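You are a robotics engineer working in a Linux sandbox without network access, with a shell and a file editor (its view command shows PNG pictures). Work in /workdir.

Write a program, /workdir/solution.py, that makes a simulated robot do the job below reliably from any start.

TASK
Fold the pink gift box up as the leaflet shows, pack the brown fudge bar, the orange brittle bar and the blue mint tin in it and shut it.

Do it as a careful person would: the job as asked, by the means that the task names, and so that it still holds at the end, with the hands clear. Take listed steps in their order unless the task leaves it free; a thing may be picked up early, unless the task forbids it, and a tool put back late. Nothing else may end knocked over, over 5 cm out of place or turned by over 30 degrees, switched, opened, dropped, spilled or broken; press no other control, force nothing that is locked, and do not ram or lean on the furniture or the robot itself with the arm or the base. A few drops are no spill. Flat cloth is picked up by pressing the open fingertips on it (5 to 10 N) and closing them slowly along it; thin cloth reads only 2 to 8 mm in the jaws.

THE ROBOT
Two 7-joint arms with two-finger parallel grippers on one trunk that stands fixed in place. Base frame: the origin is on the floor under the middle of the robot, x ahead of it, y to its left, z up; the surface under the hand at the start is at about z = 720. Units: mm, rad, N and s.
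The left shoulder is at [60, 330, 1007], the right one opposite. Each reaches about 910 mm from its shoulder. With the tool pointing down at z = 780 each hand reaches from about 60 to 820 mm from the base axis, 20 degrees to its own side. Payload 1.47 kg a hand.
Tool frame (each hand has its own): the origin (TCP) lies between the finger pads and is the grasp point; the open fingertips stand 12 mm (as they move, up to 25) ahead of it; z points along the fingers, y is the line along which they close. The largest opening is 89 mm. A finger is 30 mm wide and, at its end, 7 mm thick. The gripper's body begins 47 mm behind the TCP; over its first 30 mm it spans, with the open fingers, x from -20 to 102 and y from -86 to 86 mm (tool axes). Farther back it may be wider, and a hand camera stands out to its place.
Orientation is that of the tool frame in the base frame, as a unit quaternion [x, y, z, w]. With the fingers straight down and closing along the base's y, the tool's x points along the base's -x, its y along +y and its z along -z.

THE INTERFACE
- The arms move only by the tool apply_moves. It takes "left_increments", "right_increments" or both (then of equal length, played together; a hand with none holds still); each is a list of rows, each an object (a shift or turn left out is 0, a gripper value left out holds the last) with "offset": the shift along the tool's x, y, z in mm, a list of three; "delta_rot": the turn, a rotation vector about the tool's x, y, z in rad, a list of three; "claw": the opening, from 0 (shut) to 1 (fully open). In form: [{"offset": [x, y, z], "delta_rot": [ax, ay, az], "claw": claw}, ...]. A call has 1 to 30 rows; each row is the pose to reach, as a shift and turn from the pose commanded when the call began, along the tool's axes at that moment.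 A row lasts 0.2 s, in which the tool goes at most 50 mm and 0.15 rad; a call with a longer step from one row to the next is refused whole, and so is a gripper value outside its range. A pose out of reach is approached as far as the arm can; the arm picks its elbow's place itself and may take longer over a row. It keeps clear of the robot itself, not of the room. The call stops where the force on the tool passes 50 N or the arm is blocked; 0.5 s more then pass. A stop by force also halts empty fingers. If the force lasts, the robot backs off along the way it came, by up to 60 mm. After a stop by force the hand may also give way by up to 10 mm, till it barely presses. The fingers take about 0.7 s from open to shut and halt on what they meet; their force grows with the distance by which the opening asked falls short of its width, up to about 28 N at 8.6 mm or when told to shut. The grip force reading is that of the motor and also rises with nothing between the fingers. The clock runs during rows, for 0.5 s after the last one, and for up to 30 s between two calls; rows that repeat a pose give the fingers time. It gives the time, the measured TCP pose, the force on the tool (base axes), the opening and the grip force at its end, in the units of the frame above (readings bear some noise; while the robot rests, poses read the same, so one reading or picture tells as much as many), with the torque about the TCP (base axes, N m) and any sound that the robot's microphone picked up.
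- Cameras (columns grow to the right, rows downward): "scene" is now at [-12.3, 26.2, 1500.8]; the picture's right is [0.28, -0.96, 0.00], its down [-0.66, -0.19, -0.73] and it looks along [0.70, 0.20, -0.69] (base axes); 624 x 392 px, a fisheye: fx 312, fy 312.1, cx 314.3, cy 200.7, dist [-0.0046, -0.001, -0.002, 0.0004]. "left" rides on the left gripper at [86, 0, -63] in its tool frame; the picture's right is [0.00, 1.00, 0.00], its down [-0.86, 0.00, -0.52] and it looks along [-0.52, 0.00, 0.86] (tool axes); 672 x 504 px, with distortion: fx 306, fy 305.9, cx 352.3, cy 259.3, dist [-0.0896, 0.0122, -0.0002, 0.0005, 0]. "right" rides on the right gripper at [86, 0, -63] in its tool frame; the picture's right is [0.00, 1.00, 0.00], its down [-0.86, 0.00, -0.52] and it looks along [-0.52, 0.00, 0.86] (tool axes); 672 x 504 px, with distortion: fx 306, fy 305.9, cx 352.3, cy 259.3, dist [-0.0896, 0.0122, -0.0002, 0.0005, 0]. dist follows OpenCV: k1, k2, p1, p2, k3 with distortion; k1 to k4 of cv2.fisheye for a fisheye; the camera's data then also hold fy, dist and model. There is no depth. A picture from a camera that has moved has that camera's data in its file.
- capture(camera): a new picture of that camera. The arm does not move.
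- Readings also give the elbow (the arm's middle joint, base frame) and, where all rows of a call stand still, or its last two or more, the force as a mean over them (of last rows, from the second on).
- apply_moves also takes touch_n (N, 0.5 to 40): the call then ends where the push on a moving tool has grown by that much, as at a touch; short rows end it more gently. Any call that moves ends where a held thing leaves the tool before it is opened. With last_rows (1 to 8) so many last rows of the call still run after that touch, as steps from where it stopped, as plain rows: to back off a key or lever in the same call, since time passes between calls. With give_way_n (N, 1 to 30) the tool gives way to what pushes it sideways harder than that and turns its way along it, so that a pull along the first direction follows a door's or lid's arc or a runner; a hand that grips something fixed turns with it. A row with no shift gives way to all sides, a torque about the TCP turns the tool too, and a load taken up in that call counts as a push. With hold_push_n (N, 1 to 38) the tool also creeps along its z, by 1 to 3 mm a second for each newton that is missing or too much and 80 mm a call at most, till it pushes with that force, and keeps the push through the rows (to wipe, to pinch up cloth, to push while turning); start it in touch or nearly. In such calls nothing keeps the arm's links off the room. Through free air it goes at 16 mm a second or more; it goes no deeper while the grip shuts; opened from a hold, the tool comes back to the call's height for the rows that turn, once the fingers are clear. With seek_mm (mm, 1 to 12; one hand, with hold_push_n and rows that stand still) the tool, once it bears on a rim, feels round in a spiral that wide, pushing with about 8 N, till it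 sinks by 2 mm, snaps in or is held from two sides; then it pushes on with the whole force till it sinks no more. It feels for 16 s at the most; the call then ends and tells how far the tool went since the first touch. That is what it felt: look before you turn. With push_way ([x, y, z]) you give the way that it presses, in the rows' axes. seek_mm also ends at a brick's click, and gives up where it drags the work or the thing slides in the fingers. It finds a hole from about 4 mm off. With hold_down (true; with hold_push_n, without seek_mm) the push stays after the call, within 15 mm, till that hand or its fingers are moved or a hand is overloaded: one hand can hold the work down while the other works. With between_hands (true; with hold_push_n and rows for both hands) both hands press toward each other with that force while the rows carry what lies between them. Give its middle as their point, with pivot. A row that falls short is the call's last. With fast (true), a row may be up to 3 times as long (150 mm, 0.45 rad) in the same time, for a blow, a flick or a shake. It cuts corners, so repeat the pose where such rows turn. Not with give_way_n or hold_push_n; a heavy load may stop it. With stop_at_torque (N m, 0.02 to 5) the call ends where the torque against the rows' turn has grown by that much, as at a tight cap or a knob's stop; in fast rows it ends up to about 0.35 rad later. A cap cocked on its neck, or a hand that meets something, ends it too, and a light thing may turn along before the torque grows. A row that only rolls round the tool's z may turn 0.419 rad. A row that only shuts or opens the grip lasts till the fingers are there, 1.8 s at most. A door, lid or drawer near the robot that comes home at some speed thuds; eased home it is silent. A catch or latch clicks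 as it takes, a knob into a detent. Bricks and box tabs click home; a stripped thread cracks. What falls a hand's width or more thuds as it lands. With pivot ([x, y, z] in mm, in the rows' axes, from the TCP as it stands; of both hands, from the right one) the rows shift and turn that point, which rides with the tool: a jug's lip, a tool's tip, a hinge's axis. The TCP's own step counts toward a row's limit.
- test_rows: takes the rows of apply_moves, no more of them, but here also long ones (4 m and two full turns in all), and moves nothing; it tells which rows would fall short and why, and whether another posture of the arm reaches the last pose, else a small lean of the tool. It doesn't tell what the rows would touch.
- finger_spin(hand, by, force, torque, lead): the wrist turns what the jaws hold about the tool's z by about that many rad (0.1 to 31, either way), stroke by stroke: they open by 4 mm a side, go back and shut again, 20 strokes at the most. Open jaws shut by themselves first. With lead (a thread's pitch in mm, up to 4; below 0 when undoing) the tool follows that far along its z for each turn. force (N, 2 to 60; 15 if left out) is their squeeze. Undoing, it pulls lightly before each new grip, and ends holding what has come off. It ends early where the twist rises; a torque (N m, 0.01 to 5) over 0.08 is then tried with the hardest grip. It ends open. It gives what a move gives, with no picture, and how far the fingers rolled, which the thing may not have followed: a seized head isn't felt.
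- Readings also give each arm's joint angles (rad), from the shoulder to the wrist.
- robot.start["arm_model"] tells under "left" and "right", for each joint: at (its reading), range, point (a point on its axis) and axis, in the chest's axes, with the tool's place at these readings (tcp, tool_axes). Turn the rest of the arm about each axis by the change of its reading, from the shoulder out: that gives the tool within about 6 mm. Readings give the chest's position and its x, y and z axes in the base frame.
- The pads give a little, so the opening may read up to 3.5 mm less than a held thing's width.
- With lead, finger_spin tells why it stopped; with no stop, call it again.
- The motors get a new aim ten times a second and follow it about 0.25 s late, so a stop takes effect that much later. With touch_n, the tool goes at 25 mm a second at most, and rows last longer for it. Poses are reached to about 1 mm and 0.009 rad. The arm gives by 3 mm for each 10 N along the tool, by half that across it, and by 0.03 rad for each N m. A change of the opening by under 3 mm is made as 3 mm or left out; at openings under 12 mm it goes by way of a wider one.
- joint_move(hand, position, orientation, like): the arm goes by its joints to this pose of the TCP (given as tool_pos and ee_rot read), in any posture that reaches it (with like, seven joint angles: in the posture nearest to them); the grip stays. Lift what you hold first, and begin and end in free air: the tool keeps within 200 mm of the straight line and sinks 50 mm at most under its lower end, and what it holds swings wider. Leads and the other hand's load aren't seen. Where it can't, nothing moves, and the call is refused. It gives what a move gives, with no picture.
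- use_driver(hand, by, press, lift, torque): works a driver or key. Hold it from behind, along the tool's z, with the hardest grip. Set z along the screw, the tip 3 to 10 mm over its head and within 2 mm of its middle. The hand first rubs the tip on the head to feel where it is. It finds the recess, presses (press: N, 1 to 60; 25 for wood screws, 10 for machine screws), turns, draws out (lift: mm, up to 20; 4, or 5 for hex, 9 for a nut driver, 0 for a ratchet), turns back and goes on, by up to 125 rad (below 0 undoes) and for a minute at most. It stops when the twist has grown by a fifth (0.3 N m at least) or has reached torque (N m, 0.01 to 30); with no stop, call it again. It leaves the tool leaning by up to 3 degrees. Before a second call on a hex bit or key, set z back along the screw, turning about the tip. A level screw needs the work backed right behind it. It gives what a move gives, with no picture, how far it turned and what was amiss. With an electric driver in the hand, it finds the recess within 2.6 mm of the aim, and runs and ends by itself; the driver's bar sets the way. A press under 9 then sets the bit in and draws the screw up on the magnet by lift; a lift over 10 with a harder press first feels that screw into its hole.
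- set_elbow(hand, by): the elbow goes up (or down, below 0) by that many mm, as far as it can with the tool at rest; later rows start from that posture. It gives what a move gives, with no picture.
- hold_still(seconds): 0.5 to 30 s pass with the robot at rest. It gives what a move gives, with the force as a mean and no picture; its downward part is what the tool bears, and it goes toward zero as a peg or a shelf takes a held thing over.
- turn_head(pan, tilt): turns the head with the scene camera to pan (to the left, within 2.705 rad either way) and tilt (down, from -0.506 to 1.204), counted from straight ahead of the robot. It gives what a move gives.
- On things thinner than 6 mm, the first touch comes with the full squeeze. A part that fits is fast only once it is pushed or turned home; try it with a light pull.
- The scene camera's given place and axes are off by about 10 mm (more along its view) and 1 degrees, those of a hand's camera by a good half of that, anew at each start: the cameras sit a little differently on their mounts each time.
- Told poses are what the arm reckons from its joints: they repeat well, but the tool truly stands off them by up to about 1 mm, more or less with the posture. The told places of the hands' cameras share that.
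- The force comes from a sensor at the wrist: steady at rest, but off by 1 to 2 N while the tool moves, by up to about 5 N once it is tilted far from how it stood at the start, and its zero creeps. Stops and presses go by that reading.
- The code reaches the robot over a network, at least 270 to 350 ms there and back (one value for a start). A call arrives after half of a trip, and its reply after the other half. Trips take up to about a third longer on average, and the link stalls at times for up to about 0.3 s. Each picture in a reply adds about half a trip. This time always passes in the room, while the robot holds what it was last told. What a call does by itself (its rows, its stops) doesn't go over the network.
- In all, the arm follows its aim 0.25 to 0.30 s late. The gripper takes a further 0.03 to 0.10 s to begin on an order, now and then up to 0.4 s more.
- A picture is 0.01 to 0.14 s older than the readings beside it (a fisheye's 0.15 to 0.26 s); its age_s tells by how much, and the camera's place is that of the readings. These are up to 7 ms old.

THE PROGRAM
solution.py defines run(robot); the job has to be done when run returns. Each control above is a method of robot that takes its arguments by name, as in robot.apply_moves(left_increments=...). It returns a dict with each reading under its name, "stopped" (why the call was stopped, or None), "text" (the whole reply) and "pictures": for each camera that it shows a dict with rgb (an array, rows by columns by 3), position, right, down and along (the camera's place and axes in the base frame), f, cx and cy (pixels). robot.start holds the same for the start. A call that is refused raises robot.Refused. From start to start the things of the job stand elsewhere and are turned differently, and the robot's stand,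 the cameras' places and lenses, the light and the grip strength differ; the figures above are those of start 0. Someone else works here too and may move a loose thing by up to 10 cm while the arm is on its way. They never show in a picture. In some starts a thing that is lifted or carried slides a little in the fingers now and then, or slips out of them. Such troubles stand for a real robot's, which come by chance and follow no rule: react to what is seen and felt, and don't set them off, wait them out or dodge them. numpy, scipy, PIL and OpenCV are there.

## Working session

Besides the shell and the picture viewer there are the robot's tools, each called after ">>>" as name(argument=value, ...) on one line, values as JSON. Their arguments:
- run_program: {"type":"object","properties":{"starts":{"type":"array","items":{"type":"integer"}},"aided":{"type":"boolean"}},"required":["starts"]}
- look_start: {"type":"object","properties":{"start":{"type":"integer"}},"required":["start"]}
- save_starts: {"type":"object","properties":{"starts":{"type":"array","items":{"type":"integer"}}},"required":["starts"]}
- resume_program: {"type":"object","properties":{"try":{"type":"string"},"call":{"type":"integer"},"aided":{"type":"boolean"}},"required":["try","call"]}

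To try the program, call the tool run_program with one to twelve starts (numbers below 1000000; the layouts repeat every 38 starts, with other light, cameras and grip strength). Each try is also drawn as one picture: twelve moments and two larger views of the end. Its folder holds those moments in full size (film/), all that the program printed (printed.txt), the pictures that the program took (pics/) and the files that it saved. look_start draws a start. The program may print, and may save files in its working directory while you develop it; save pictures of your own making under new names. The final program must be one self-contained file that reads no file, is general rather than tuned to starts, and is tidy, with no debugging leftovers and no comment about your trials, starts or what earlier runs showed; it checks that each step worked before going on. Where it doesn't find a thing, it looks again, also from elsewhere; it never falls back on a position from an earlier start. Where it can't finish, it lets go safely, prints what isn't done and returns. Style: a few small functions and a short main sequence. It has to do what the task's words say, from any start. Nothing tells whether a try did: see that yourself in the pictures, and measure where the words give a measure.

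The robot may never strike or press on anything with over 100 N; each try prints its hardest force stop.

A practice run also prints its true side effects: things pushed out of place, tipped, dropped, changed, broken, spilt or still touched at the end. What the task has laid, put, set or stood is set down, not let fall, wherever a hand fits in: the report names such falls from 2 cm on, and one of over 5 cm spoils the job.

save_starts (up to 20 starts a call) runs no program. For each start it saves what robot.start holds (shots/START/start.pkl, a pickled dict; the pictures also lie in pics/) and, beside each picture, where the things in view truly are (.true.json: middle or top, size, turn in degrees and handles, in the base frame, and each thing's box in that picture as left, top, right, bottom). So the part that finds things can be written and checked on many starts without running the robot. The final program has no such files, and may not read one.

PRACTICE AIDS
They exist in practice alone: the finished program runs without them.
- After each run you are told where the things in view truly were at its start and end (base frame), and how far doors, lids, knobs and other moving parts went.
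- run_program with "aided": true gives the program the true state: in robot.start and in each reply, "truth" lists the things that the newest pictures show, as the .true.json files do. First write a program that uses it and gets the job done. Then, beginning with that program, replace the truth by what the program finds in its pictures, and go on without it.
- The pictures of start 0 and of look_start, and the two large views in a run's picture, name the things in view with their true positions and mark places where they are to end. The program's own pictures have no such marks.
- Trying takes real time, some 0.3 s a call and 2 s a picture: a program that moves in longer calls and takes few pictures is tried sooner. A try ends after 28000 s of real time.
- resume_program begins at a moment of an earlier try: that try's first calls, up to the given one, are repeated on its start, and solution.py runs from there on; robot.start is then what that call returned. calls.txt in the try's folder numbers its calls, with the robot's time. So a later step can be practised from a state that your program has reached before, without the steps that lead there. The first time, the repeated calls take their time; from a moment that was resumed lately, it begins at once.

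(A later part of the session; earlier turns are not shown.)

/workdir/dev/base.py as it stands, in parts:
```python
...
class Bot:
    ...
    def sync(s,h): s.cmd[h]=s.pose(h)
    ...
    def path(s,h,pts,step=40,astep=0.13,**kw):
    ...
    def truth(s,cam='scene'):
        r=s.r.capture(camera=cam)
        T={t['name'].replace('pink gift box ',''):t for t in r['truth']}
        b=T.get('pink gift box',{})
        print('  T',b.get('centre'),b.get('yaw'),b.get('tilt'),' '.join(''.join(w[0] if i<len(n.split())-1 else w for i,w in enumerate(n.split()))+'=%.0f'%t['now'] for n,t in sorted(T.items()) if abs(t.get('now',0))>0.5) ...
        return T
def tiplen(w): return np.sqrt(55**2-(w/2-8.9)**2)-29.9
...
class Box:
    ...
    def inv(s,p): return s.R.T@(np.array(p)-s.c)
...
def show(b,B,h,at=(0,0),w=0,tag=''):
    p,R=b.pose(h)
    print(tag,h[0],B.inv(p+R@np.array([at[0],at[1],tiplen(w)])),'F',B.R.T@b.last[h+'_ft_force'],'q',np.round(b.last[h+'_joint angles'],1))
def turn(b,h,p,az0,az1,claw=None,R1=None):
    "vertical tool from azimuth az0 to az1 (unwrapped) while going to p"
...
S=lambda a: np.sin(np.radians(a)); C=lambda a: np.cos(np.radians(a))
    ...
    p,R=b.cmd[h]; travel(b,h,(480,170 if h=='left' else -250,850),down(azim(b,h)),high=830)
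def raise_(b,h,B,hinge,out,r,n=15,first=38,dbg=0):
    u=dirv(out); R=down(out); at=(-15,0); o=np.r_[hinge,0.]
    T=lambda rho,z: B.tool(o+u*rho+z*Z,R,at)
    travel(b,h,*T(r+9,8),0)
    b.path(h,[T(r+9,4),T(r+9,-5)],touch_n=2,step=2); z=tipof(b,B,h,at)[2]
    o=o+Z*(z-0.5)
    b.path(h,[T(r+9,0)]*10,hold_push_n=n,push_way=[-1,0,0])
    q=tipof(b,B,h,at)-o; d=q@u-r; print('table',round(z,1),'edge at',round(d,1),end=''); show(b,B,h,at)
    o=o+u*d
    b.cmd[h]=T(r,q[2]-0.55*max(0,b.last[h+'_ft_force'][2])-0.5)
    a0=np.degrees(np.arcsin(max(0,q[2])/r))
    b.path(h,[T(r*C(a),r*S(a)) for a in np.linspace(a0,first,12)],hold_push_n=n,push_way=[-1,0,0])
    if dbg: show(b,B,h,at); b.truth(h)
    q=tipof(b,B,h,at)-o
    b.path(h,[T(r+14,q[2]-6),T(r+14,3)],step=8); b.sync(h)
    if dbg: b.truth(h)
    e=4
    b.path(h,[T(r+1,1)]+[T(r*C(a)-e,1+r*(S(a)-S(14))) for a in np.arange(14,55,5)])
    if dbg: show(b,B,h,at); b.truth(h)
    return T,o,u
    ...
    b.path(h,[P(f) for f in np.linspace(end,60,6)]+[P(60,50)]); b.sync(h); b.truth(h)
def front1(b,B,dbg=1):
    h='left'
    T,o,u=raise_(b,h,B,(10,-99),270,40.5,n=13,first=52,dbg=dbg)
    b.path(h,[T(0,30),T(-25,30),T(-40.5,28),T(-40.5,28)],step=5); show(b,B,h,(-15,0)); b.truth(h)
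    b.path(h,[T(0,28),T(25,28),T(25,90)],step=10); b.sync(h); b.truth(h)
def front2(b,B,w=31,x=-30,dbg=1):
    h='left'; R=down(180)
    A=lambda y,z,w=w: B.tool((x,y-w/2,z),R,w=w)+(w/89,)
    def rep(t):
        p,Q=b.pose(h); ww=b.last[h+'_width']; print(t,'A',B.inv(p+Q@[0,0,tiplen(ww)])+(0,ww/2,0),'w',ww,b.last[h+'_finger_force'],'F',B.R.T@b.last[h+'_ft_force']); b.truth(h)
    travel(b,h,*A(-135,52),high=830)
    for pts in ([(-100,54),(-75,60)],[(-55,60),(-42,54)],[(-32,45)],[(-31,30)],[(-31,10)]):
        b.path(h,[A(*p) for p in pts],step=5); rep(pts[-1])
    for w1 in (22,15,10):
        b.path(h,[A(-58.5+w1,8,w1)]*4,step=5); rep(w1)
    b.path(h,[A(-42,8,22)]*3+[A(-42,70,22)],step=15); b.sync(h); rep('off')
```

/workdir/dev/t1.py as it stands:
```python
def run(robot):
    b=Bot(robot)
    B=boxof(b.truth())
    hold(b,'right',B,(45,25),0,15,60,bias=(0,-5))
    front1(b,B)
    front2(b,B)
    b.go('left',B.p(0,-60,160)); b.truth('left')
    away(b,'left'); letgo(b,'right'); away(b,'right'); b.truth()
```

>>> resume_program(try="runs/024_start1", call=110, aided=true)

```text
start 1: the program ran to its end; ended at 302 s after 43 calls; force stops 0; side effects: none; picture: runs/025_start1/film.png
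truly, at the start (base frame, mm): pink gift box middle [567.0, -147.0, 721.0], turned -163.0 degrees; brown fudge bar middle [399.0, -33.0, 728.0], turned 148.0 degrees; pink gift box inside top [568.0, -149.0, 723.0], turned -163.0 degrees; orange brittle bar middle [360.0, -276.0, 728.0], turned -175.0 degrees; blue mint tin middle [816.0, -320.0, 728.0], turned -125.0 degrees; pink gift box right back ear middle [493.0, -249.0, 721.0], turned to 0.0 degrees (shut 90.0, open 0.0); pink gift box right lid wing middle [524.0, -317.0, 721.0], turned to 0.0 degrees (shut 90.0, open 0.0); pink gift box right side middle [470.0, -177.0, 721.0], turned to -0.0 degrees (shut 90.0, open 0.0); pink gift box lid middle [610.0, -288.0, 721.0], turned to 0.0 degrees (shut 90.0, open 0.0); pink gift box back wall middle [589.0, -220.0, 721.0], turned to 0.0 degrees (shut 90.0, open 0.0); pink gift box right front ear middle [448.0, -103.0, 721.0], turned to -0.0 degrees (shut 90.0, open 0.0); pink gift box lid flap middle [629.0, -352.0, 721.0], turned to 0.0 degrees (shut 90.0, open 0.0); pink gift box inner wall middle [532.0, -31.0, 721.0], turned to 0.0 degrees (shut 90.0, open 0.0); pink gift box wall top middle [538.0, -52.0, 721.0], turned to -0.0 degrees (shut 90.0, open 0.0); pink gift box front wall middle [545.0, -74.0, 721.0], turned to -0.0 degrees (shut 90.0, open 0.0); pink gift box left front ear middle [641.0, -44.0, 721.0], turned to -0.0 degrees (shut 90.0, open 0.0)
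truly, at the end (base frame, mm): pink gift box middle [521.0, -31.0, 722.0], turned 180.0 degrees; brown fudge bar middle [720.0, 130.0, 728.0], turned -180.0 degrees; pink gift box inside top [521.0, -33.0, 723.0], turned 180.0 degrees; orange brittle bar middle [360.0, -276.0, 728.0], turned -175.0 degrees; blue mint tin middle [816.0, -320.0, 728.0], turned -125.0 degrees; pink gift box lid flap middle [521.0, -245.0, 721.0], turned to 0.0 degrees (shut 90.0, open 0.0); pink gift box inner wall middle [521.0, 72.0, 747.0], turned to 1.4 degrees (shut 90.0, open 0.0); pink gift box lid middle [521.0, -178.0, 722.0], turned to -0.0 degrees (shut 90.0, open 0.0); pink gift box right lid wing middle [430.0, -181.0, 722.0], turned to 0.0 degrees (shut 90.0, open 0.0); pink gift box wall top middle [521.0, 66.0, 725.0], turned to 72.7 degrees (shut 90.0, open 0.0); pink gift box right front ear middle [460.0, 27.0, 744.0], turned to 80.0 degrees (shut 90.0, open 0.0); pink gift box front wall middle [521.0, 45.0, 722.0], turned to 0.1 degrees (shut 90.0, open 0.0); pink gift box right back ear middle [458.0, -88.0, 744.0], turned to 80.6 degrees (shut 90.0, open 0.0); pink gift box left lid wing middle [612.0, -181.0, 722.0], turned to 0.1 degrees (shut 90.0, open 0.0); pink gift box back wall middle [521.0, -107.0, 722.0], turned to 0.0 degrees (shut 90.0, open 0.0); pink gift box left front ear middle [581.0, 27.0, 743.0], turned to 79.6 degrees (shut 90.0, open 0.0)
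truly, parts that move: pink gift box right back ear turns from 90 (shut) to 0 (open) degrees: 0 at the start, -70.6 to 151.6 on the way, 80.6 at the end; pink gift box right lid wing turns from 90 (shut) to 0 (open) degrees: 0 at the start, 0 to 0.1 on the way, 0 at the end; pink gift box right side turns from 90 (shut) to 0 (open) degrees: -0 at the start, -0 to 158.6 on the way, 81.9 at the end; pink gift box lid turns from 90 (shut) to 0 (open) degrees: 0 at the start, 0 to 0 on the way, -0 at the end; pink gift box back wall turns from 90 (shut) to 0 (open) degrees: 0 at the start, -0.1 to 0 on the way, 0 at the end; pink gift box right front ear turns from 90 (shut) to 0 (open) degrees: -0 at the start, -70.6 to 150.3 on the way, 80 at the end; pink gift box lid flap turns from 90 (shut) to 0 (open) degrees: 0 at the start, 0 to 0 on the way, 0 at the end; pink gift box inner wall turns from 90 (shut) to 0 (open) degrees: 0 at the start, 0 to 14.9 on the way, 1.4 at the end
 0.1 l [   9.  -139.6    0.1] F [  1.4 -12.5   5.5] q [ 0.5  0.5 -0.1  2.1  0.   0.6  2. ]
 l [   8.7 -124.    36.2] F [-0.3 -7.7  4.1] q [ 0.5  0.4 -0.1  2.1  0.   0.6  2. ]
  T [527.0, -29.0, 721.0] 180.0 0 fwall=2 iwall=15 lfear=80 lside=84 rbear=81 rfear=80 rside=82 wtop=36
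  T [527.0, -29.0, 721.0] 180.0 0 lfear=80 lside=84 rbear=81 rfear=80 rside=82 wtop=14
 l [   9.5 -123.1   24.3] F [-0.1 -6.1  2.7] q [ 0.5  0.4 -0.1  2.1  0.   0.6  2. ]
  T [527.0, -29.0, 721.0] 180.0 0 fwall=4 iwall=12 lfear=80 lside=84 rbear=81 rfear=80 rside=82 wtop=39
 l [ 10.8 -59.2  28.2] F [-0.4 -2.1  1.9] q [ 0.6  0.5 -0.   2.   0.   0.7  2.1]
  T [527.0, -29.0, 721.0] 180.0 0 fwall=6 iwall=8 lbear=79 lfear=92 lside=84 rbear=81 rfear=92 rside=82 wtop=138
  T [527.0, -29.0, 721.0] 180.0 0 iwall=2 lbear=79 lfear=80 lside=84 rbear=81 rfear=80 rside=82 wtop=73
(-75, 60) A [-30.  -74.6  59.9] w 30.8 0.1 F [-0.1  0.1  0.2]
  T [527.0, -29.0, 721.0] 180.0 0 iwall=2 lbear=79 lfear=80 lside=84 rbear=81 rfear=80 rside=82 wtop=73
(-42, 54) A [-30.  -41.8  53.7] w 30.8 0.1 F [-0.1  0.2  0.4]
  T [527.0, -29.0, 721.0] 180.0 0 iwall=2 lbear=79 lfear=80 lside=84 rbear=81 rfear=80 rside=82 wtop=73
(-32, 45) A [-30.1 -31.4  45.3] w 30.8 0.0 F [-0.2  0.4  0.3]
  T [527.0, -29.0, 721.0] 180.0 0 iwall=2 lbear=79 lfear=80 lside=84 rbear=81 rfear=80 rside=82 wtop=73
(-31, 30) A [-29.7 -30.9  29.4] w 30.8 0.0 F [-0.2  0.3  0. ]
  T [527.0, -29.0, 721.0] 180.0 0 iwall=1 lbear=79 lfear=82 lside=85 rbear=81 rfear=80 rside=82 wtop=73
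(-31, 10) A [-30.  -30.9  10.1] w 30.8 0.1 F [-0.3  0.3  0.1]
  T [527.0, -29.0, 721.0] 180.0 0 iwall=1 lbear=79 lfear=82 lside=85 rbear=81 rfear=80 rside=82 wtop=73
22 A [-30.2 -36.2   7.9] w 22.1 0.1 F [-0.1  0.3  0.2]
  T [527.0, -29.0, 721.0] 180.0 0 iwall=1 lbear=79 lfear=86 lside=85 rbear=81 rfear=80 rside=82 wtop=73
15 A [-29.6 -43.4   7.7] w 14.8 0.1 F [-0.   0.4  0.3]
  T [527.0, -29.0, 721.0] 180.0 0 iwall=1 lbear=79 lfear=86 lside=85 rbear=81 rfear=80 rside=82 wtop=73
10 A [-30.1 -47.4   8.2] w 10.1 0.2 F [-0.3  0.1 -0.1]
  T [527.0, -29.0, 721.0] 180.0 0 iwall=1 lbear=79 lfear=87 lside=84 rbear=81 rfear=80 rside=82 wtop=73
off A [-29.8 -41.5  70.3] w 22.1 0.0 F [-0.3  0.1  0. ]
  T [527.0, -28.0, 721.0] 180.0 0 iwall=1 lbear=79 lfear=80 lside=84 rbear=81 rfear=80 rside=82 wtop=73
  T [527.0, -28.0, 721.0] 180.0 0 iwall=1 lbear=79 lfear=80 lside=84 rbear=81 rfear=80 rside=82 wtop=73
  T [521.0, -31.0, 722.0] 180.0 0 iwall=1 lfear=80 rbear=81 rfear=80 wtop=73
```

```bash
cd /workdir && python - <<'EOF'
s=open('dev/base.py').read()
s=s.replace("def raise_(b,h,B,hinge,out,r,n=15,first=38,dbg=0):","def raise_(b,h,B,hinge,out,r,n=15,first=38,dbg=0,second=True):").replace("    e=4\n","    if not second: return T,o,u\n    e=4\n")
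i=s.index('def front1'); j=s.index('def front2')
s=s[:i]+'''def front1(b,B,dbg=1):
    h='left'
    T,o,u=raise_(b,h,B,(10,-99),270,40.5,n=13,first=52,dbg=dbg,second=False)
    P=lambda a,r=78: T(r*C(a)-42.4,r*S(a)-9)
    b.path(h,[T(42,1),T(38,1)]+[P(a) for a in (9,14,19,24,30)]); show(b,B,h,(-15,0)); b.truth(h)
    b.path(h,[P(a) for a in (36,42,48,54,60)]); show(b,B,h,(-15,0)); b.truth(h)
    b.path(h,[T(-25,60),T(-42,58),T(-55,56)],step=5); show(b,B,h,(-15,0)); b.truth(h)
    b.path(h,[T(-40,58),T(25,58),T(25,100)],step=10); b.sync(h); b.truth(h)
'''+s[j:]
s=s.replace("""b.last[h+'_joint angles'],1))
def turn""","""b.last[h+'_joint angles'],1)) if 0 else print(tag,h[0],B.inv(p+R@np.array([at[0],at[1],tiplen(w)])),'F',B.R.T@b.last[h+'_ft_force'],end='')
def turn""")
s=s.replace("print('  T',b.get('centre'),b.get('yaw'),b.get('tilt'),","print('  T',*['%.0f'%v for v in b.get('centre',[])],b.get('yaw'),")
open('dev/base.py','w').write(s)
EOF
cat dev/base.py dev/t1.py > solution.py
```

```text
(no output)
```

>>> resume_program(try="runs/024_start1", call=110, aided=true)

```text
start 1: the program ran to its end; ended at 304 s after 45 calls; force stops 0; side effects: none; picture: runs/026_start1/film.png
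truly, at the start (base frame, mm): pink gift box middle [567.0, -147.0, 721.0], turned -163.0 degrees; brown fudge bar middle [399.0, -33.0, 728.0], turned 148.0 degrees; pink gift box inside top [568.0, -149.0, 723.0], turned -163.0 degrees; orange brittle bar middle [360.0, -276.0, 728.0], turned -175.0 degrees; blue mint tin middle [816.0, -320.0, 728.0], turned -125.0 degrees; pink gift box right back ear middle [493.0, -249.0, 721.0], turned to 0.0 degrees (shut 90.0, open 0.0); pink gift box right lid wing middle [524.0, -317.0, 721.0], turned to 0.0 degrees (shut 90.0, open 0.0); pink gift box right side middle [470.0, -177.0, 721.0], turned to -0.0 degrees (shut 90.0, open 0.0); pink gift box lid middle [610.0, -288.0, 721.0], turned to 0.0 degrees (shut 90.0, open 0.0); pink gift box back wall middle [589.0, -220.0, 721.0], turned to 0.0 degrees (shut 90.0, open 0.0); pink gift box right front ear middle [448.0, -103.0, 721.0], turned to -0.0 degrees (shut 90.0, open 0.0); pink gift box lid flap middle [629.0, -352.0, 721.0], turned to 0.0 degrees (shut 90.0, open 0.0); pink gift box inner wall middle [532.0, -31.0, 721.0], turned to 0.0 degrees (shut 90.0, open 0.0); pink gift box wall top middle [538.0, -52.0, 721.0], turned to -0.0 degrees (shut 90.0, open 0.0); pink gift box front wall middle [545.0, -74.0, 721.0], turned to -0.0 degrees (shut 90.0, open 0.0); pink gift box left front ear middle [641.0, -44.0, 721.0], turned to -0.0 degrees (shut 90.0, open 0.0)
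truly, at the end (base frame, mm): pink gift box middle [522.0, -30.0, 722.0], turned 180.0 degrees; brown fudge bar middle [720.0, 130.0, 728.0], turned -180.0 degrees; pink gift box inside top [522.0, -32.0, 723.0], turned 180.0 degrees; orange brittle bar middle [360.0, -276.0, 728.0], turned -175.0 degrees; blue mint tin middle [816.0, -320.0, 728.0], turned -125.0 degrees; pink gift box lid flap middle [522.0, -244.0, 721.0], turned to 0.0 degrees (shut 90.0, open 0.0); pink gift box inner wall middle [522.0, 51.0, 779.0], turned to 2.8 degrees (shut 90.0, open 0.0); pink gift box lid middle [522.0, -177.0, 722.0], turned to -0.0 degrees (shut 90.0, open 0.0); pink gift box right lid wing middle [431.0, -180.0, 722.0], turned to 0.0 degrees (shut 90.0, open 0.0); pink gift box wall top middle [522.0, 50.0, 756.0], turned to 33.0 degrees (shut 90.0, open 0.0); pink gift box front wall middle [522.0, 38.0, 737.0], turned to 52.7 degrees (shut 90.0, open 0.0); pink gift box right front ear middle [461.0, 27.0, 745.0], turned to 80.0 degrees (shut 90.0, open 0.0); pink gift box right back ear middle [459.0, -87.0, 744.0], turned to 80.6 degrees (shut 90.0, open 0.0); pink gift box back wall middle [522.0, -106.0, 722.0], turned to 0.0 degrees (shut 90.0, open 0.0); pink gift box left lid wing middle [613.0, -180.0, 722.0], turned to 0.1 degrees (shut 90.0, open 0.0); pink gift box left front ear middle [583.0, 27.0, 745.0], turned to 79.8 degrees (shut 90.0, open 0.0)
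truly, parts that move: pink gift box right back ear turns from 90 (shut) to 0 (open) degrees: 0 at the start, 0 to 80.6 on the way, 80.6 at the end; pink gift box right lid wing turns from 90 (shut) to 0 (open) degrees: 0 at the start, 0 to 0.1 on the way, 0 at the end; pink gift box right side turns from 90 (shut) to 0 (open) degrees: -0 at the start, -0 to 81.9 on the way, 80.5 at the end; pink gift box lid turns from 90 (shut) to 0 (open) degrees: 0 at the start, 0 to 0 on the way, -0 at the end; pink gift box back wall turns from 90 (shut) to 0 (open) degrees: 0 at the start, 0 to 0 on the way, 0 at the end; pink gift box right front ear turns from 90 (shut) to 0 (open) degrees: -0 at the start, -0 to 100.8 on the way, 80 at the end; pink gift box lid flap turns from 90 (shut) to 0 (open) degrees: 0 at the start, 0 to 0 on the way, 0 at the end; pink gift box inner wall turns from 90 (shut) to 0 (open) degrees: 0 at the start, 0 to 15 on the way, 2.8 at the end
.9    0. ] F [  2.7 -13.    6.6] l [   9.2 -123.3   36.6] F [ 0.2 -7.1  4.1]  T 527 -29 721 180.0 fwall=2 iwall=15 lfear=80 lside=84 rfear=80 rside=82 wtop=39
  T 527 -29 721 180.0 lfear=80 lside=84 rfear=80 rside=82 wtop=16
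 l [  10.7 -126.    28.7] F [ 0.  -2.2 -0.1]  T 527 -29 721 180.0 fwall=12 iwall=7 lfear=80 lside=84 rfear=80 rside=82 wtop=30
 l [ 10.1 -97.   57.7] F [-0.2 -2.2  0.1]  T 527 -28 721 180.0 fwall=39 iwall=9 lbear=79 lfear=80 lside=84 rbear=81 rside=82 wtop=34
 l [  9.5 -45.6  56.8] F [ 0.1 -3.6  3.5]  T 527 -28 721 180.0 fwall=92 iwall=5 lbear=79 lfear=103 lside=82 rbear=81 rfear=101 rside=80 wtop=31
  T 527 -28 721 180.0 fwall=46 iwall=2 lbear=79 lfear=80 lside=81 rbear=81 rfear=80 rside=80 wtop=17
(-75, 60) A [-29.2 -76.   59.4] w 30.8 0.0 F [-0.3 -1.   0. ]
  T 527 -28 721 180.0 fwall=79 iwall=2 lbear=79 lfear=87 lside=80 rbear=81 rside=79 wtop=19
(-42, 54) A [-29.8 -42.4  54.5] w 31.1 0.1 F [ 0.1 -2.6  2. ]
  T 527 -28 721 180.0 fwall=93 iwall=8 lbear=79 lfear=108 lside=80 rbear=81 rside=79 wtop=34
(-32, 45) A [-29.7 -31.2  47.4] w 32.5 0.1 F [-0.5 -1.3  4. ]
  T 527 -28 721 180.0 fwall=93 iwall=10 lbear=79 lfear=108 lside=80 rbear=81 rside=78 wtop=44
(-31, 30) A [-30.8 -29.6  32.7] w 33.3 0.6 F [-0.3 -1.7  5.6]
  T 527 -28 721 180.0 fwall=93 iwall=7 lbear=79 lfear=104 lside=80 rbear=81 rside=79 wtop=44
(-31, 10) A [-32.4 -28.8  20. ] w 36.1 14.8 F [ 3.7 -6.1 18.1]
  T 527 -28 721 180.0 fwall=92 iwall=12 lbear=79 lfear=101 lside=80 rbear=81 rside=79 wtop=54
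22 A [-32.5 -30.1  18.8] w 35.6 14.7 F [ 3.8 -5.8 17.8]
  T 527 -28 721 180.0 fwall=90 iwall=13 lbear=79 lfear=99 lside=80 rbear=81 rside=79 wtop=56
15 A [-32.6 -31.1  18.3] w 34.7 12.3 F [ 0.9 -1.3 15.5]
  T 527 -28 721 180.0 fwall=88 iwall=13 lbear=79 lfear=97 lside=80 rbear=81 rside=79 wtop=58
10 A [-32.6 -33.2  17.7] w 33.6 16.6 F [-0.6  0.2 13.4]
  T 527 -28 721 180.0 fwall=88 iwall=15 lbear=79 lfear=96 lside=80 rbear=81 rside=80 wtop=60
   ! stopped in row 7 (left hand): the held thing left the tool; the commanded pose is now the measured one []
off A [-29.1 -36.6  48.8] w 33.6 16.2 F [-0.3 -0.9  1.2]
  T 527 -28 721 180.0 fwall=77 iwall=4 lbear=79 lfear=86 lside=80 rbear=81 rside=80 wtop=38
   ! stopped in row 3 (left hand): the held thing left the tool; the commanded pose is now the measured one []
  T 527 -28 721 180.0 fwall=53 iwall=3 lbear=79 lfear=80 lside=80 rbear=81 rfear=80 rside=80 wtop=33
  T 522 -30 722 180.0 fwall=53 iwall=3 lfear=80 rbear=81 rfear=80 wtop=33
```

```bash
cd /workdir && ls && cat dev/base.py
```

```text
dev
pics
runs
shots
show.py
solution.py
start0
import numpy as np, cv2
from scipy.spatial.transform import Rotation as Rot
np.set_printoptions(precision=1,suppress=True,linewidth=200)
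def unit(v):
    v=np.asarray(v,float); return v/np.linalg.norm(v)
def frame(z,x):
    z=unit(z); x=np.asarray(x,float); x=unit(x-z*(x@z)); return np.c_[x,np.cross(z,x),z]
def rz(a): return Rot.from_euler('z',a,degrees=True).as_matrix()
def rx(a): return Rot.from_euler('x',a,degrees=True).as_matrix()
def ry(a): return Rot.from_euler('y',a,degrees=True).as_matrix()
def down(cam,lean=0,toward=0):
    "camera side points to azimuth cam; the hand's top leans by lean toward azimuth toward"
    R=rz(cam)@np.diag([1.,-1,-1])
    return rz(toward)@ry(lean)@rz(-toward)@R
class Bot:
    def __init__(s,robot):
        s.r=robot; s.last=robot.start
        s.cmd={}
        for h in ('left','right'): s.sync(h)
    def pose(s,h):
        return np.array(s.last[h+'_tool_pos'],float),Rot.from_quat(s.last[h+'_ee_rot']).as_matrix()
    def sync(s,h): s.cmd[h]=s.pose(h)
    def note(s):
        t=[l for l in s.last['text'].split('\n') if l.split(':')[0] not in s.last and 'allow a turn' not in l]
        st=s.last['stopped']
        if st and 'as much as was asked' in st: st=None
        if st or t: print('   !',st,t)
    def path(s,h,pts,step=40,astep=0.13,**kw):
        way=[]; p0,R0=s.cmd[h]
        for pt in pts:
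            p,R=np.array(pt[0],float),pt[1]; c=pt[2] if len(pt)>2 else None
            rv=Rot.from_matrix(R0.T@R).as_rotvec()
            n=int(max(1,np.ceil(np.linalg.norm(p-p0)/step),np.ceil(np.linalg.norm(rv)/astep)))
            way+=[(p0+(p-p0)*i/n,R0@Rot.from_rotvec(rv*i/n).as_matrix(),c) for i in range(1,n+1)]
            p0,R0=p,R
        for k in range(0,len(way),30):
            p0,R0=s.cmd[h]
            rows=[dict(offset=(R0.T@(q-p0)).tolist(),delta_rot=Rot.from_matrix(R0.T@Q).as_rotvec().tolist(),**({} if c is None else dict(claw=c))) for q,Q,c in way[k:k+30]]
            s.last=s.r.apply_moves(**{h+'_increments':rows},**kw)
            s.cmd[h]=way[k:k+30][-1][:2]
            s.note()
            if s.last['stopped'] or 'short by' in s.last['text'] or 'hold_push_n' in kw: s.sync(h); break
        return s.last
    def go(s,h,p,R=None,claw=None,**kw):
        return s.path(h,[(p,s.cmd[h][1] if R is None else R,claw)],**kw)
    def jump(s,h,p,R,like=None):
        kw={} if like is None else dict(like=list(like))
        s.last=s.r.joint_move(hand=h,position=list(map(float,p)),orientation=Rot.from_matrix(R).as_quat().tolist(),**kw); s.note(); s.cmd[h]=(np.array(p,float),R)
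    def truth(s,cam='scene'):
        r=s.r.capture(camera=cam)
        T={t['name'].replace('pink gift box ',''):t for t in r['truth']}
        b=T.get('pink gift box',{})
        print('  T',*['%.0f'%v for v in b.get('centre',[])],b.get('yaw'),' '.join(''.join(w[0] if i<len(n.split())-1 else w for i,w in enumerate(n.split()))+'=%.0f'%t['now'] for n,t in sorted(T.items()) if abs(t.get('now',0))>0.5))
        return T
def tiplen(w): return np.sqrt(55**2-(w/2-8.9)**2)-29.9
HOME={'left':[0.45,0.0,0.0,2.0,0.0,1.15,0.5],'right':[0.45,0.0,0.0,2.0,0.0,1.15,0.5]}
def home(b):
    b.jump('left',(450,170,980),down(0),HOME['left']); print(b.last['left_joint angles'],b.last['left_elbow'])
    b.jump('right',(450,-190,980),down(0),HOME['right']); print(b.last['right_joint angles'],b.last['right_elbow'])
class Box:
    def __init__(s,c,yaw): s.c=np.array([c[0],c[1],720.]); s.yaw=yaw; s.R=rz(yaw)
    def p(s,*a): return s.c+s.R@np.array(a,float).ravel()
    def inv(s,p): return s.R.T@(np.array(p)-s.c)
    def tool(s,tip,R,at=(0,0),w=0):
        "pose with the tip point (at: tool x,y) on tip; both in box axes"
        R=s.R@R
        return s.p(tip)-R@np.array([at[0],at[1],tiplen(w)]),R
def show(b,B,h,at=(0,0),w=0,tag=''):
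    p,R=b.pose(h)
    print(tag,h[0],B.inv(p+R@np.array([at[0],at[1],tiplen(w)])),'F',B.R.T@b.last[h+'_ft_force'],'q',np.round(b.last[h+'_joint angles'],1)) if 0 else print(tag,h[0],B.inv(p+R@np.array([at[0],at[1],tiplen(w)])),'F',B.R.T@b.last[h+'_ft_force'],end='')
def turn(b,h,p,az0,az1,claw=None,R1=None):
    "vertical tool from azimuth az0 to az1 (unwrapped) while going to p"
    p0=b.cmd[h][0]; n=int(abs(az1-az0)//45)+1
    b.path(h,[(p0+(np.array(p)-p0)*i/n,down(az0+(az1-az0)*i/n),claw) for i in range(1,n+1)])
def boxof(T): return Box(T['pink gift box']['centre'],T['pink gift box']['yaw'])
Z=np.array([0,0,1.])
def wrap(a): return (a+180)%360-180
def pdir(R,d): return list(map(float,R.T@np.array(d,float)))
def azim(b,h):
    R=b.cmd[h][1]; a=np.degrees(np.arctan2(R[1,0],R[0,0]))
    m=-35 if h=='left' else 35
    return m+wrap(a-m)
def travel(b,h,p,R,claw=None,high=800):
    "up, across (turning the safe way round), down"
    p=np.array(p,float); p0,R0=b.cmd[h]; m=-35 if h=='left' else 35
    a0=azim(b,h); a1=m+wrap(np.degrees(np.arctan2(R[1,0],R[0,0]))-m)
    u=np.r_[p0[:2],max(p0[2],high)]; v=np.r_[p[:2],max(p[2],high)]
    n=int(abs(a1-a0)//60)+1
    pts=[(u,R0)]+[(u+(v-u)*i/n,down(a0+(a1-a0)*i/n),claw) for i in range(1,n)]+[(v,R,claw),(p,R,claw)]
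    b.path(h,pts,step=45,astep=0.14)
    if b.last['stopped']: raise Exception('travel stopped')
    b.sync(h)
def press(b,h,p,R,n,hold=False):
    travel(b,h,np.array(p)+(0,0,8),R,0)
    b.path(h,[(np.array(p)+(0,0,4),R),(np.array(p)+(0,0,-6),R)],touch_n=2,step=2)
    b.path(h,[b.cmd[h]]*3,hold_push_n=n,push_way=pdir(R,-Z),**(dict(hold_down=True) if hold else {}))
def bestaz(h,a,period=180):
    m=-35 if h=='left' else 35
    return m+(a-m+period/2)%period-period/2
W=Box((0,0),0)
def pick(b,h,c,yaw,w):
    R=down(bestaz(h,yaw))
    travel(b,h,(c[0],c[1],720+2.5+tiplen(w)),R,(w+24)/89,high=830)
    b.path(h,[b.cmd[h]+((w-2)/89,)]*3); print('grip',b.last[h+'_width'],b.last[h+'_finger_force'])
def put(b,h,c,yaw,w,z=720):
    R=down(bestaz(h,yaw))
    travel(b,h,(c[0],c[1],z+2.5+tiplen(w)+4),R,high=810); print('carry',b.last[h+'_width'],b.last[h+'_finger_force'])
    b.go(h,b.cmd[h][0]-8*Z,touch_n=2,step=2)
    b.path(h,[b.cmd[h]+((w+14)/89,)]*3+[(b.cmd[h][0]+80*Z,R)])
def drag(b,h,B,goal):
    d=np.r_[np.array(goal)-B.c[:2],0]/0.72
    u=d/np.linalg.norm(d)
    p=B.p(0,50,3)-u*40
    R=down(bestaz(h,np.degrees(np.arctan2(d[1],d[0]))))
    press(b,h,p+tiplen(0)*Z,R,6)
    b.go(h,b.cmd[h][0]+d,hold_push_n=6,step=20)
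    b.go(h,b.cmd[h][0]+60*Z)
def spin(b,h,B,ang,end):
    "end=-1 front, +1 lid"
    s=np.sign(ang)*end   # x side of the box that is pushed
    q=np.array([109*s,157.]) if end>0 else np.array([77*s,-125.])
    g=np.array([0,43.]); l=q[1]-g[1]
    c=g-np.array([0,105**2/l])
    R0=down(0)
    az=bestaz(h,B.yaw+ang/2)-B.yaw-ang/2
    f=np.r_[q+(15*s,0),0.8]; c=np.r_[c,0]
    travel(b,h,*B.tool(f+(12*s,0,0),down(az)),0)
    b.path(h,[B.tool(c+rz(a)@(f-c),down(az+a)) for a in np.linspace(0,ang,int(abs(ang)/4)+2)],step=8)
    p,R=B.tool(c+rz(ang)@(f+(6*s,0,0)-c),down(az+ang))
    b.path(h,[(p,R),(p+60*Z,R)])

def dirv(a): return np.array([np.cos(np.radians(a)),np.sin(np.radians(a)),0])
S=lambda a: np.sin(np.radians(a)); C=lambda a: np.cos(np.radians(a))
def tipof(b,B,h,at):
    p,Q=b.pose(h); return B.inv(p+Q@[at[0],at[1],tiplen(0)])
def hold(b,h,B,xy,cam,lean,toward,n=33,bias=(0,0)):
    R=down(cam,lean,toward); d=R.T@-Z
    at=(15*np.sign(d[0])*(abs(d[0])>0.05),4*np.sign(d[1])*(abs(d[1])>0.05))
    press(b,h,*B.tool((xy[0],xy[1],3),R,at),n,hold=True)
    f=np.array(b.last[h+'_ft_force'])*(1,1,0)+B.R@np.r_[bias,0]; p,R=b.cmd[h]
    b.path(h,[(p+f/1.25,R)]*4,hold_push_n=n,push_way=pdir(R,-Z),hold_down=True); show(b,B,h,at,tag='hold')
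def letgo(b,h,up=45): b.go(h,b.cmd[h][0]+up*Z); b.sync(h)
def away(b,h):
    p,R=b.cmd[h]; travel(b,h,(480,170 if h=='left' else -250,850),down(azim(b,h)),high=830)
def raise_(b,h,B,hinge,out,r,n=15,first=38,dbg=0,second=True):
    u=dirv(out); R=down(out); at=(-15,0); o=np.r_[hinge,0.]
    T=lambda rho,z: B.tool(o+u*rho+z*Z,R,at)
    travel(b,h,*T(r+9,8),0)
    b.path(h,[T(r+9,4),T(r+9,-5)],touch_n=2,step=2); z=tipof(b,B,h,at)[2]
    o=o+Z*(z-0.5)
    b.path(h,[T(r+9,0)]*10,hold_push_n=n,push_way=[-1,0,0])
    q=tipof(b,B,h,at)-o; d=q@u-r; print('table',round(z,1),'edge at',round(d,1),end=''); show(b,B,h,at)
    o=o+u*d
    b.cmd[h]=T(r,q[2]-0.55*max(0,b.last[h+'_ft_force'][2])-0.5)
    a0=np.degrees(np.arcsin(max(0,q[2])/r))
    b.path(h,[T(r*C(a),r*S(a)) for a in np.linspace(a0,first,12)],hold_push_n=n,push_way=[-1,0,0])
    if dbg: show(b,B,h,at); b.truth(h)
    q=tipof(b,B,h,at)-o
    b.path(h,[T(r+14,q[2]-6),T(r+14,3)],step=8); b.sync(h)
    if dbg: b.truth(h)
    if not second: return T,o,u
    e=4
    b.path(h,[T(r+1,1)]+[T(r*C(a)-e,1+r*(S(a)-S(14))) for a in np.arange(14,55,5)])
    if dbg: show(b,B,h,at); b.truth(h)
    return T,o,u
def fold(b,h,B,hinge,out,r,end,dbg=0,**kw):
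    T,o,u=raise_(b,h,B,hinge,out,r,dbg=dbg,**kw); at=(-15,0)
    q=0.75*r
    arc=lambda a: np.array([q*C(a)+1.5*S(a),2+q*S(a)-1.5*C(a)])
    b.path(h,[T(6,0.65*r)]+[T(*arc(a)) for a in np.linspace(90,end,7)],step=5); aim=arc(end)
    for i in range(3):
        t=tipof(b,B,h,at)-o; t=np.array([t@u,t[2]]); a=np.degrees(np.arctan2(t[1]-2,t[0])+np.arcsin(1.5/q)); print(' at',round(a),end=''); show(b,B,h,at)
        if a>end-3 or np.linalg.norm(b.last[h+'_ft_force'])>22: break
        aim=aim+arc(end)-t
        b.path(h,[T(*aim)]*2,step=3)
    if dbg: b.truth(h)
    b.path(h,[T(*arc(a)) for a in np.linspace(end,90,5)]+[T(14,q),T(14,60)],step=8); b.sync(h); b.truth(h)
def ear(b,h,B,sx,sy,end,q=33):
    R=down(180); o=np.array([81.5*sx,53.2*sy,6])
    def P(f,z=0):
        d=np.array([-sx*S(f),sy*C(f),0]); n=np.array([-sx*C(f),-sy*S(f),0])
        return B.tool(o+q*d-n*(1.5+15*abs(n[0])+4*abs(n[1]))+z*Z,R)
    travel(b,h,*P(-75,45),0)
    b.path(h,[P(f) for f in np.linspace(-75,end,17)]); show(b,B,h); b.truth(h)
    b.path(h,[P(f) for f in np.linspace(end,60,6)]+[P(60,50)]); b.sync(h); b.truth(h)
def front1(b,B,dbg=1):
    h='left'
    T,o,u=raise_(b,h,B,(10,-99),270,40.5,n=13,first=52,dbg=dbg,second=False)
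    P=lambda a,r=78: T(r*C(a)-42.4,r*S(a)-9)
    b.path(h,[T(42,1),T(38,1)]+[P(a) for a in (9,14,19,24,30)]); show(b,B,h,(-15,0)); b.truth(h)
    b.path(h,[P(a) for a in (36,42,48,54,60)]); show(b,B,h,(-15,0)); b.truth(h)
    b.path(h,[T(-25,60),T(-42,58),T(-55,56)],step=5); show(b,B,h,(-15,0)); b.truth(h)
    b.path(h,[T(-40,58),T(25,58),T(25,100)],step=10); b.sync(h); b.truth(h)
def front2(b,B,w=31,x=-30,dbg=1):
    h='left'; R=down(180)
    A=lambda y,z,w=w: B.tool((x,y-w/2,z),R,w=w)+(w/89,)
    def rep(t):
        p,Q=b.pose(h); ww=b.last[h+'_width']; print(t,'A',B.inv(p+Q@[0,0,tiplen(ww)])+(0,ww/2,0),'w',ww,b.last[h+'_finger_force'],'F',B.R.T@b.last[h+'_ft_force']); b.truth(h)
    travel(b,h,*A(-135,52),high=830)
    for pts in ([(-100,54),(-75,60)],[(-55,60),(-42,54)],[(-32,45)],[(-31,30)],[(-31,10)]):
        b.path(h,[A(*p) for p in pts],step=5); rep(pts[-1])
    for w1 in (22,15,10):
        b.path(h,[A(-58.5+w1,8,w1)]*4,step=5); rep(w1)
    b.path(h,[A(-42,8,22)]*3+[A(-42,70,22)],step=15); b.sync(h); rep('off')
```

```bash
cd /workdir && cat dev/t1.py && cat dev/mont.py && cat dev/cam.py && ls runs
```

```text
def run(robot):
    b=Bot(robot)
    B=boxof(b.truth())
    hold(b,'right',B,(45,25),0,15,60,bias=(0,-5))
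    front1(b,B)
    front2(b,B)
    b.go('left',B.p(0,-60,160)); b.truth('left')
    away(b,'left'); letgo(b,'right'); away(b,'right'); b.truth()
import sys,glob,cv2,numpy as np,os
# mont.py run cam [cols] [scale] [idx...]
run=sorted(glob.glob('/workdir/runs/%03d_*'%int(sys.argv[1])))[0]
cam=sys.argv[2]; cols=int(sys.argv[3]) if len(sys.argv)>3 else 3; sc=float(sys.argv[4]) if len(sys.argv)>4 else 0.75
f=[x for x in sorted(glob.glob(run+'/pics/*.png')) if not os.path.basename(x).startswith('000') and (cam=='all' or cam in x or (cam=='hand' and 'scene' not in x))]
if len(sys.argv)>5: f=[f[int(i)] for i in sys.argv[5:]]
ims=[]
for x in f:
    im=cv2.imread(x); im=cv2.resize(im,(int(672*sc),int(504*sc)),interpolation=cv2.INTER_AREA if sc<1 else cv2.INTER_CUBIC)
    cv2.putText(im,os.path.basename(x)[:-4],(4,16),0,0.5,(0,255,255),1); ims.append(im)
while len(ims)%cols: ims.append(ims[0]*0)
cv2.imwrite('/workdir/pics/m.png',np.vstack([np.hstack(ims[i:i+cols]) for i in range(0,len(ims),cols)])); print(len(f))
import numpy as np, cv2, json, pickle
def K(p): return np.array([[p['f'],0,p['cx']],[0,p.get('fy',p['f']),p['cy']],[0,0,1.]])
def Rc(p):
    R=np.array([p['right'],p['down'],p['along']],float)
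    u,s,vt=np.linalg.svd(R); return u@vt
def project(p,P):
    P=np.asarray(P,float).reshape(-1,3)
    c=(P-np.array(p['position']))@Rc(p).T
    d=np.array(p['dist'],float)
    if p['model']=='fisheye':
        r=np.hypot(c[:,0],c[:,1])+1e-9; th=np.arctan2(r,c[:,2])
        td=th*(1+d[0]*th**2+d[1]*th**4+d[2]*th**6+d[3]*th**8)
        x,y=c[:,0]/r*td,c[:,1]/r*td
    else:
        z=np.maximum(c[:,2],1e-3)
        x0,y0=c[:,0]/z,c[:,1]/z; r2=x0*x0+y0*y0
        k=1+d[0]*r2+d[1]*r2**2+d[4]*r2**3
        x=x0*k+2*d[2]*x0*y0+d[3]*(r2+2*x0*x0); y=y0*k+d[2]*(r2+2*y0*y0)+2*d[3]*x0*y0
    return np.c_[x*p['f']+p['cx'],y*p['fy']+p['cy']]
def rays(p,uv):
    uv=np.asarray(uv,float).reshape(-1,1,2)
    if p['model']=='fisheye': n=cv2.fisheye.undistortPoints(uv,K(p),np.array(p['dist'],float))
    else: n=cv2.undistortPointsIter(uv,K(p),np.array(p['dist'],float),None,None,(3,50,1e-9))
    n=n.reshape(-1,2)
    return np.c_[n,np.ones(len(n))]@Rc(p)
def onplane(p,uv,z):
    r=rays(p,uv); o=np.array(p['position'])
    return o+r*((z-o[2])/r[:,2])[:,None]
def load(path):
    p=json.load(open(path.replace('.png','.json'))); p['rgb']=cv2.imread(path)[:,:,::-1].copy(); return p
def ortho(p,x0,x1,y0,y1,z,res=1.0):
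    xs=np.arange(x1,x0,-res); ys=np.arange(y1,y0,-res)
    X,Y=np.meshgrid(xs,ys,indexing='ij')
    uv=project(p,np.c_[X.ravel(),Y.ravel(),np.full(X.size,z)]).reshape(*X.shape,2).astype(np.float32)
    return cv2.remap(p['rgb'],uv[...,0],uv[...,1],cv2.INTER_CUBIC)
003_start0
004_start2
005_start11
006_start11
007_start11
008_start11
009_start11
010_start11
011_start11
012_start28
013_start1
014_start1
015_start1
016_start1
017_start1
018_start1
019_start1
020_start1
021_start1
022_start1
023_start1
024_start1
025_start1
026_start1
```

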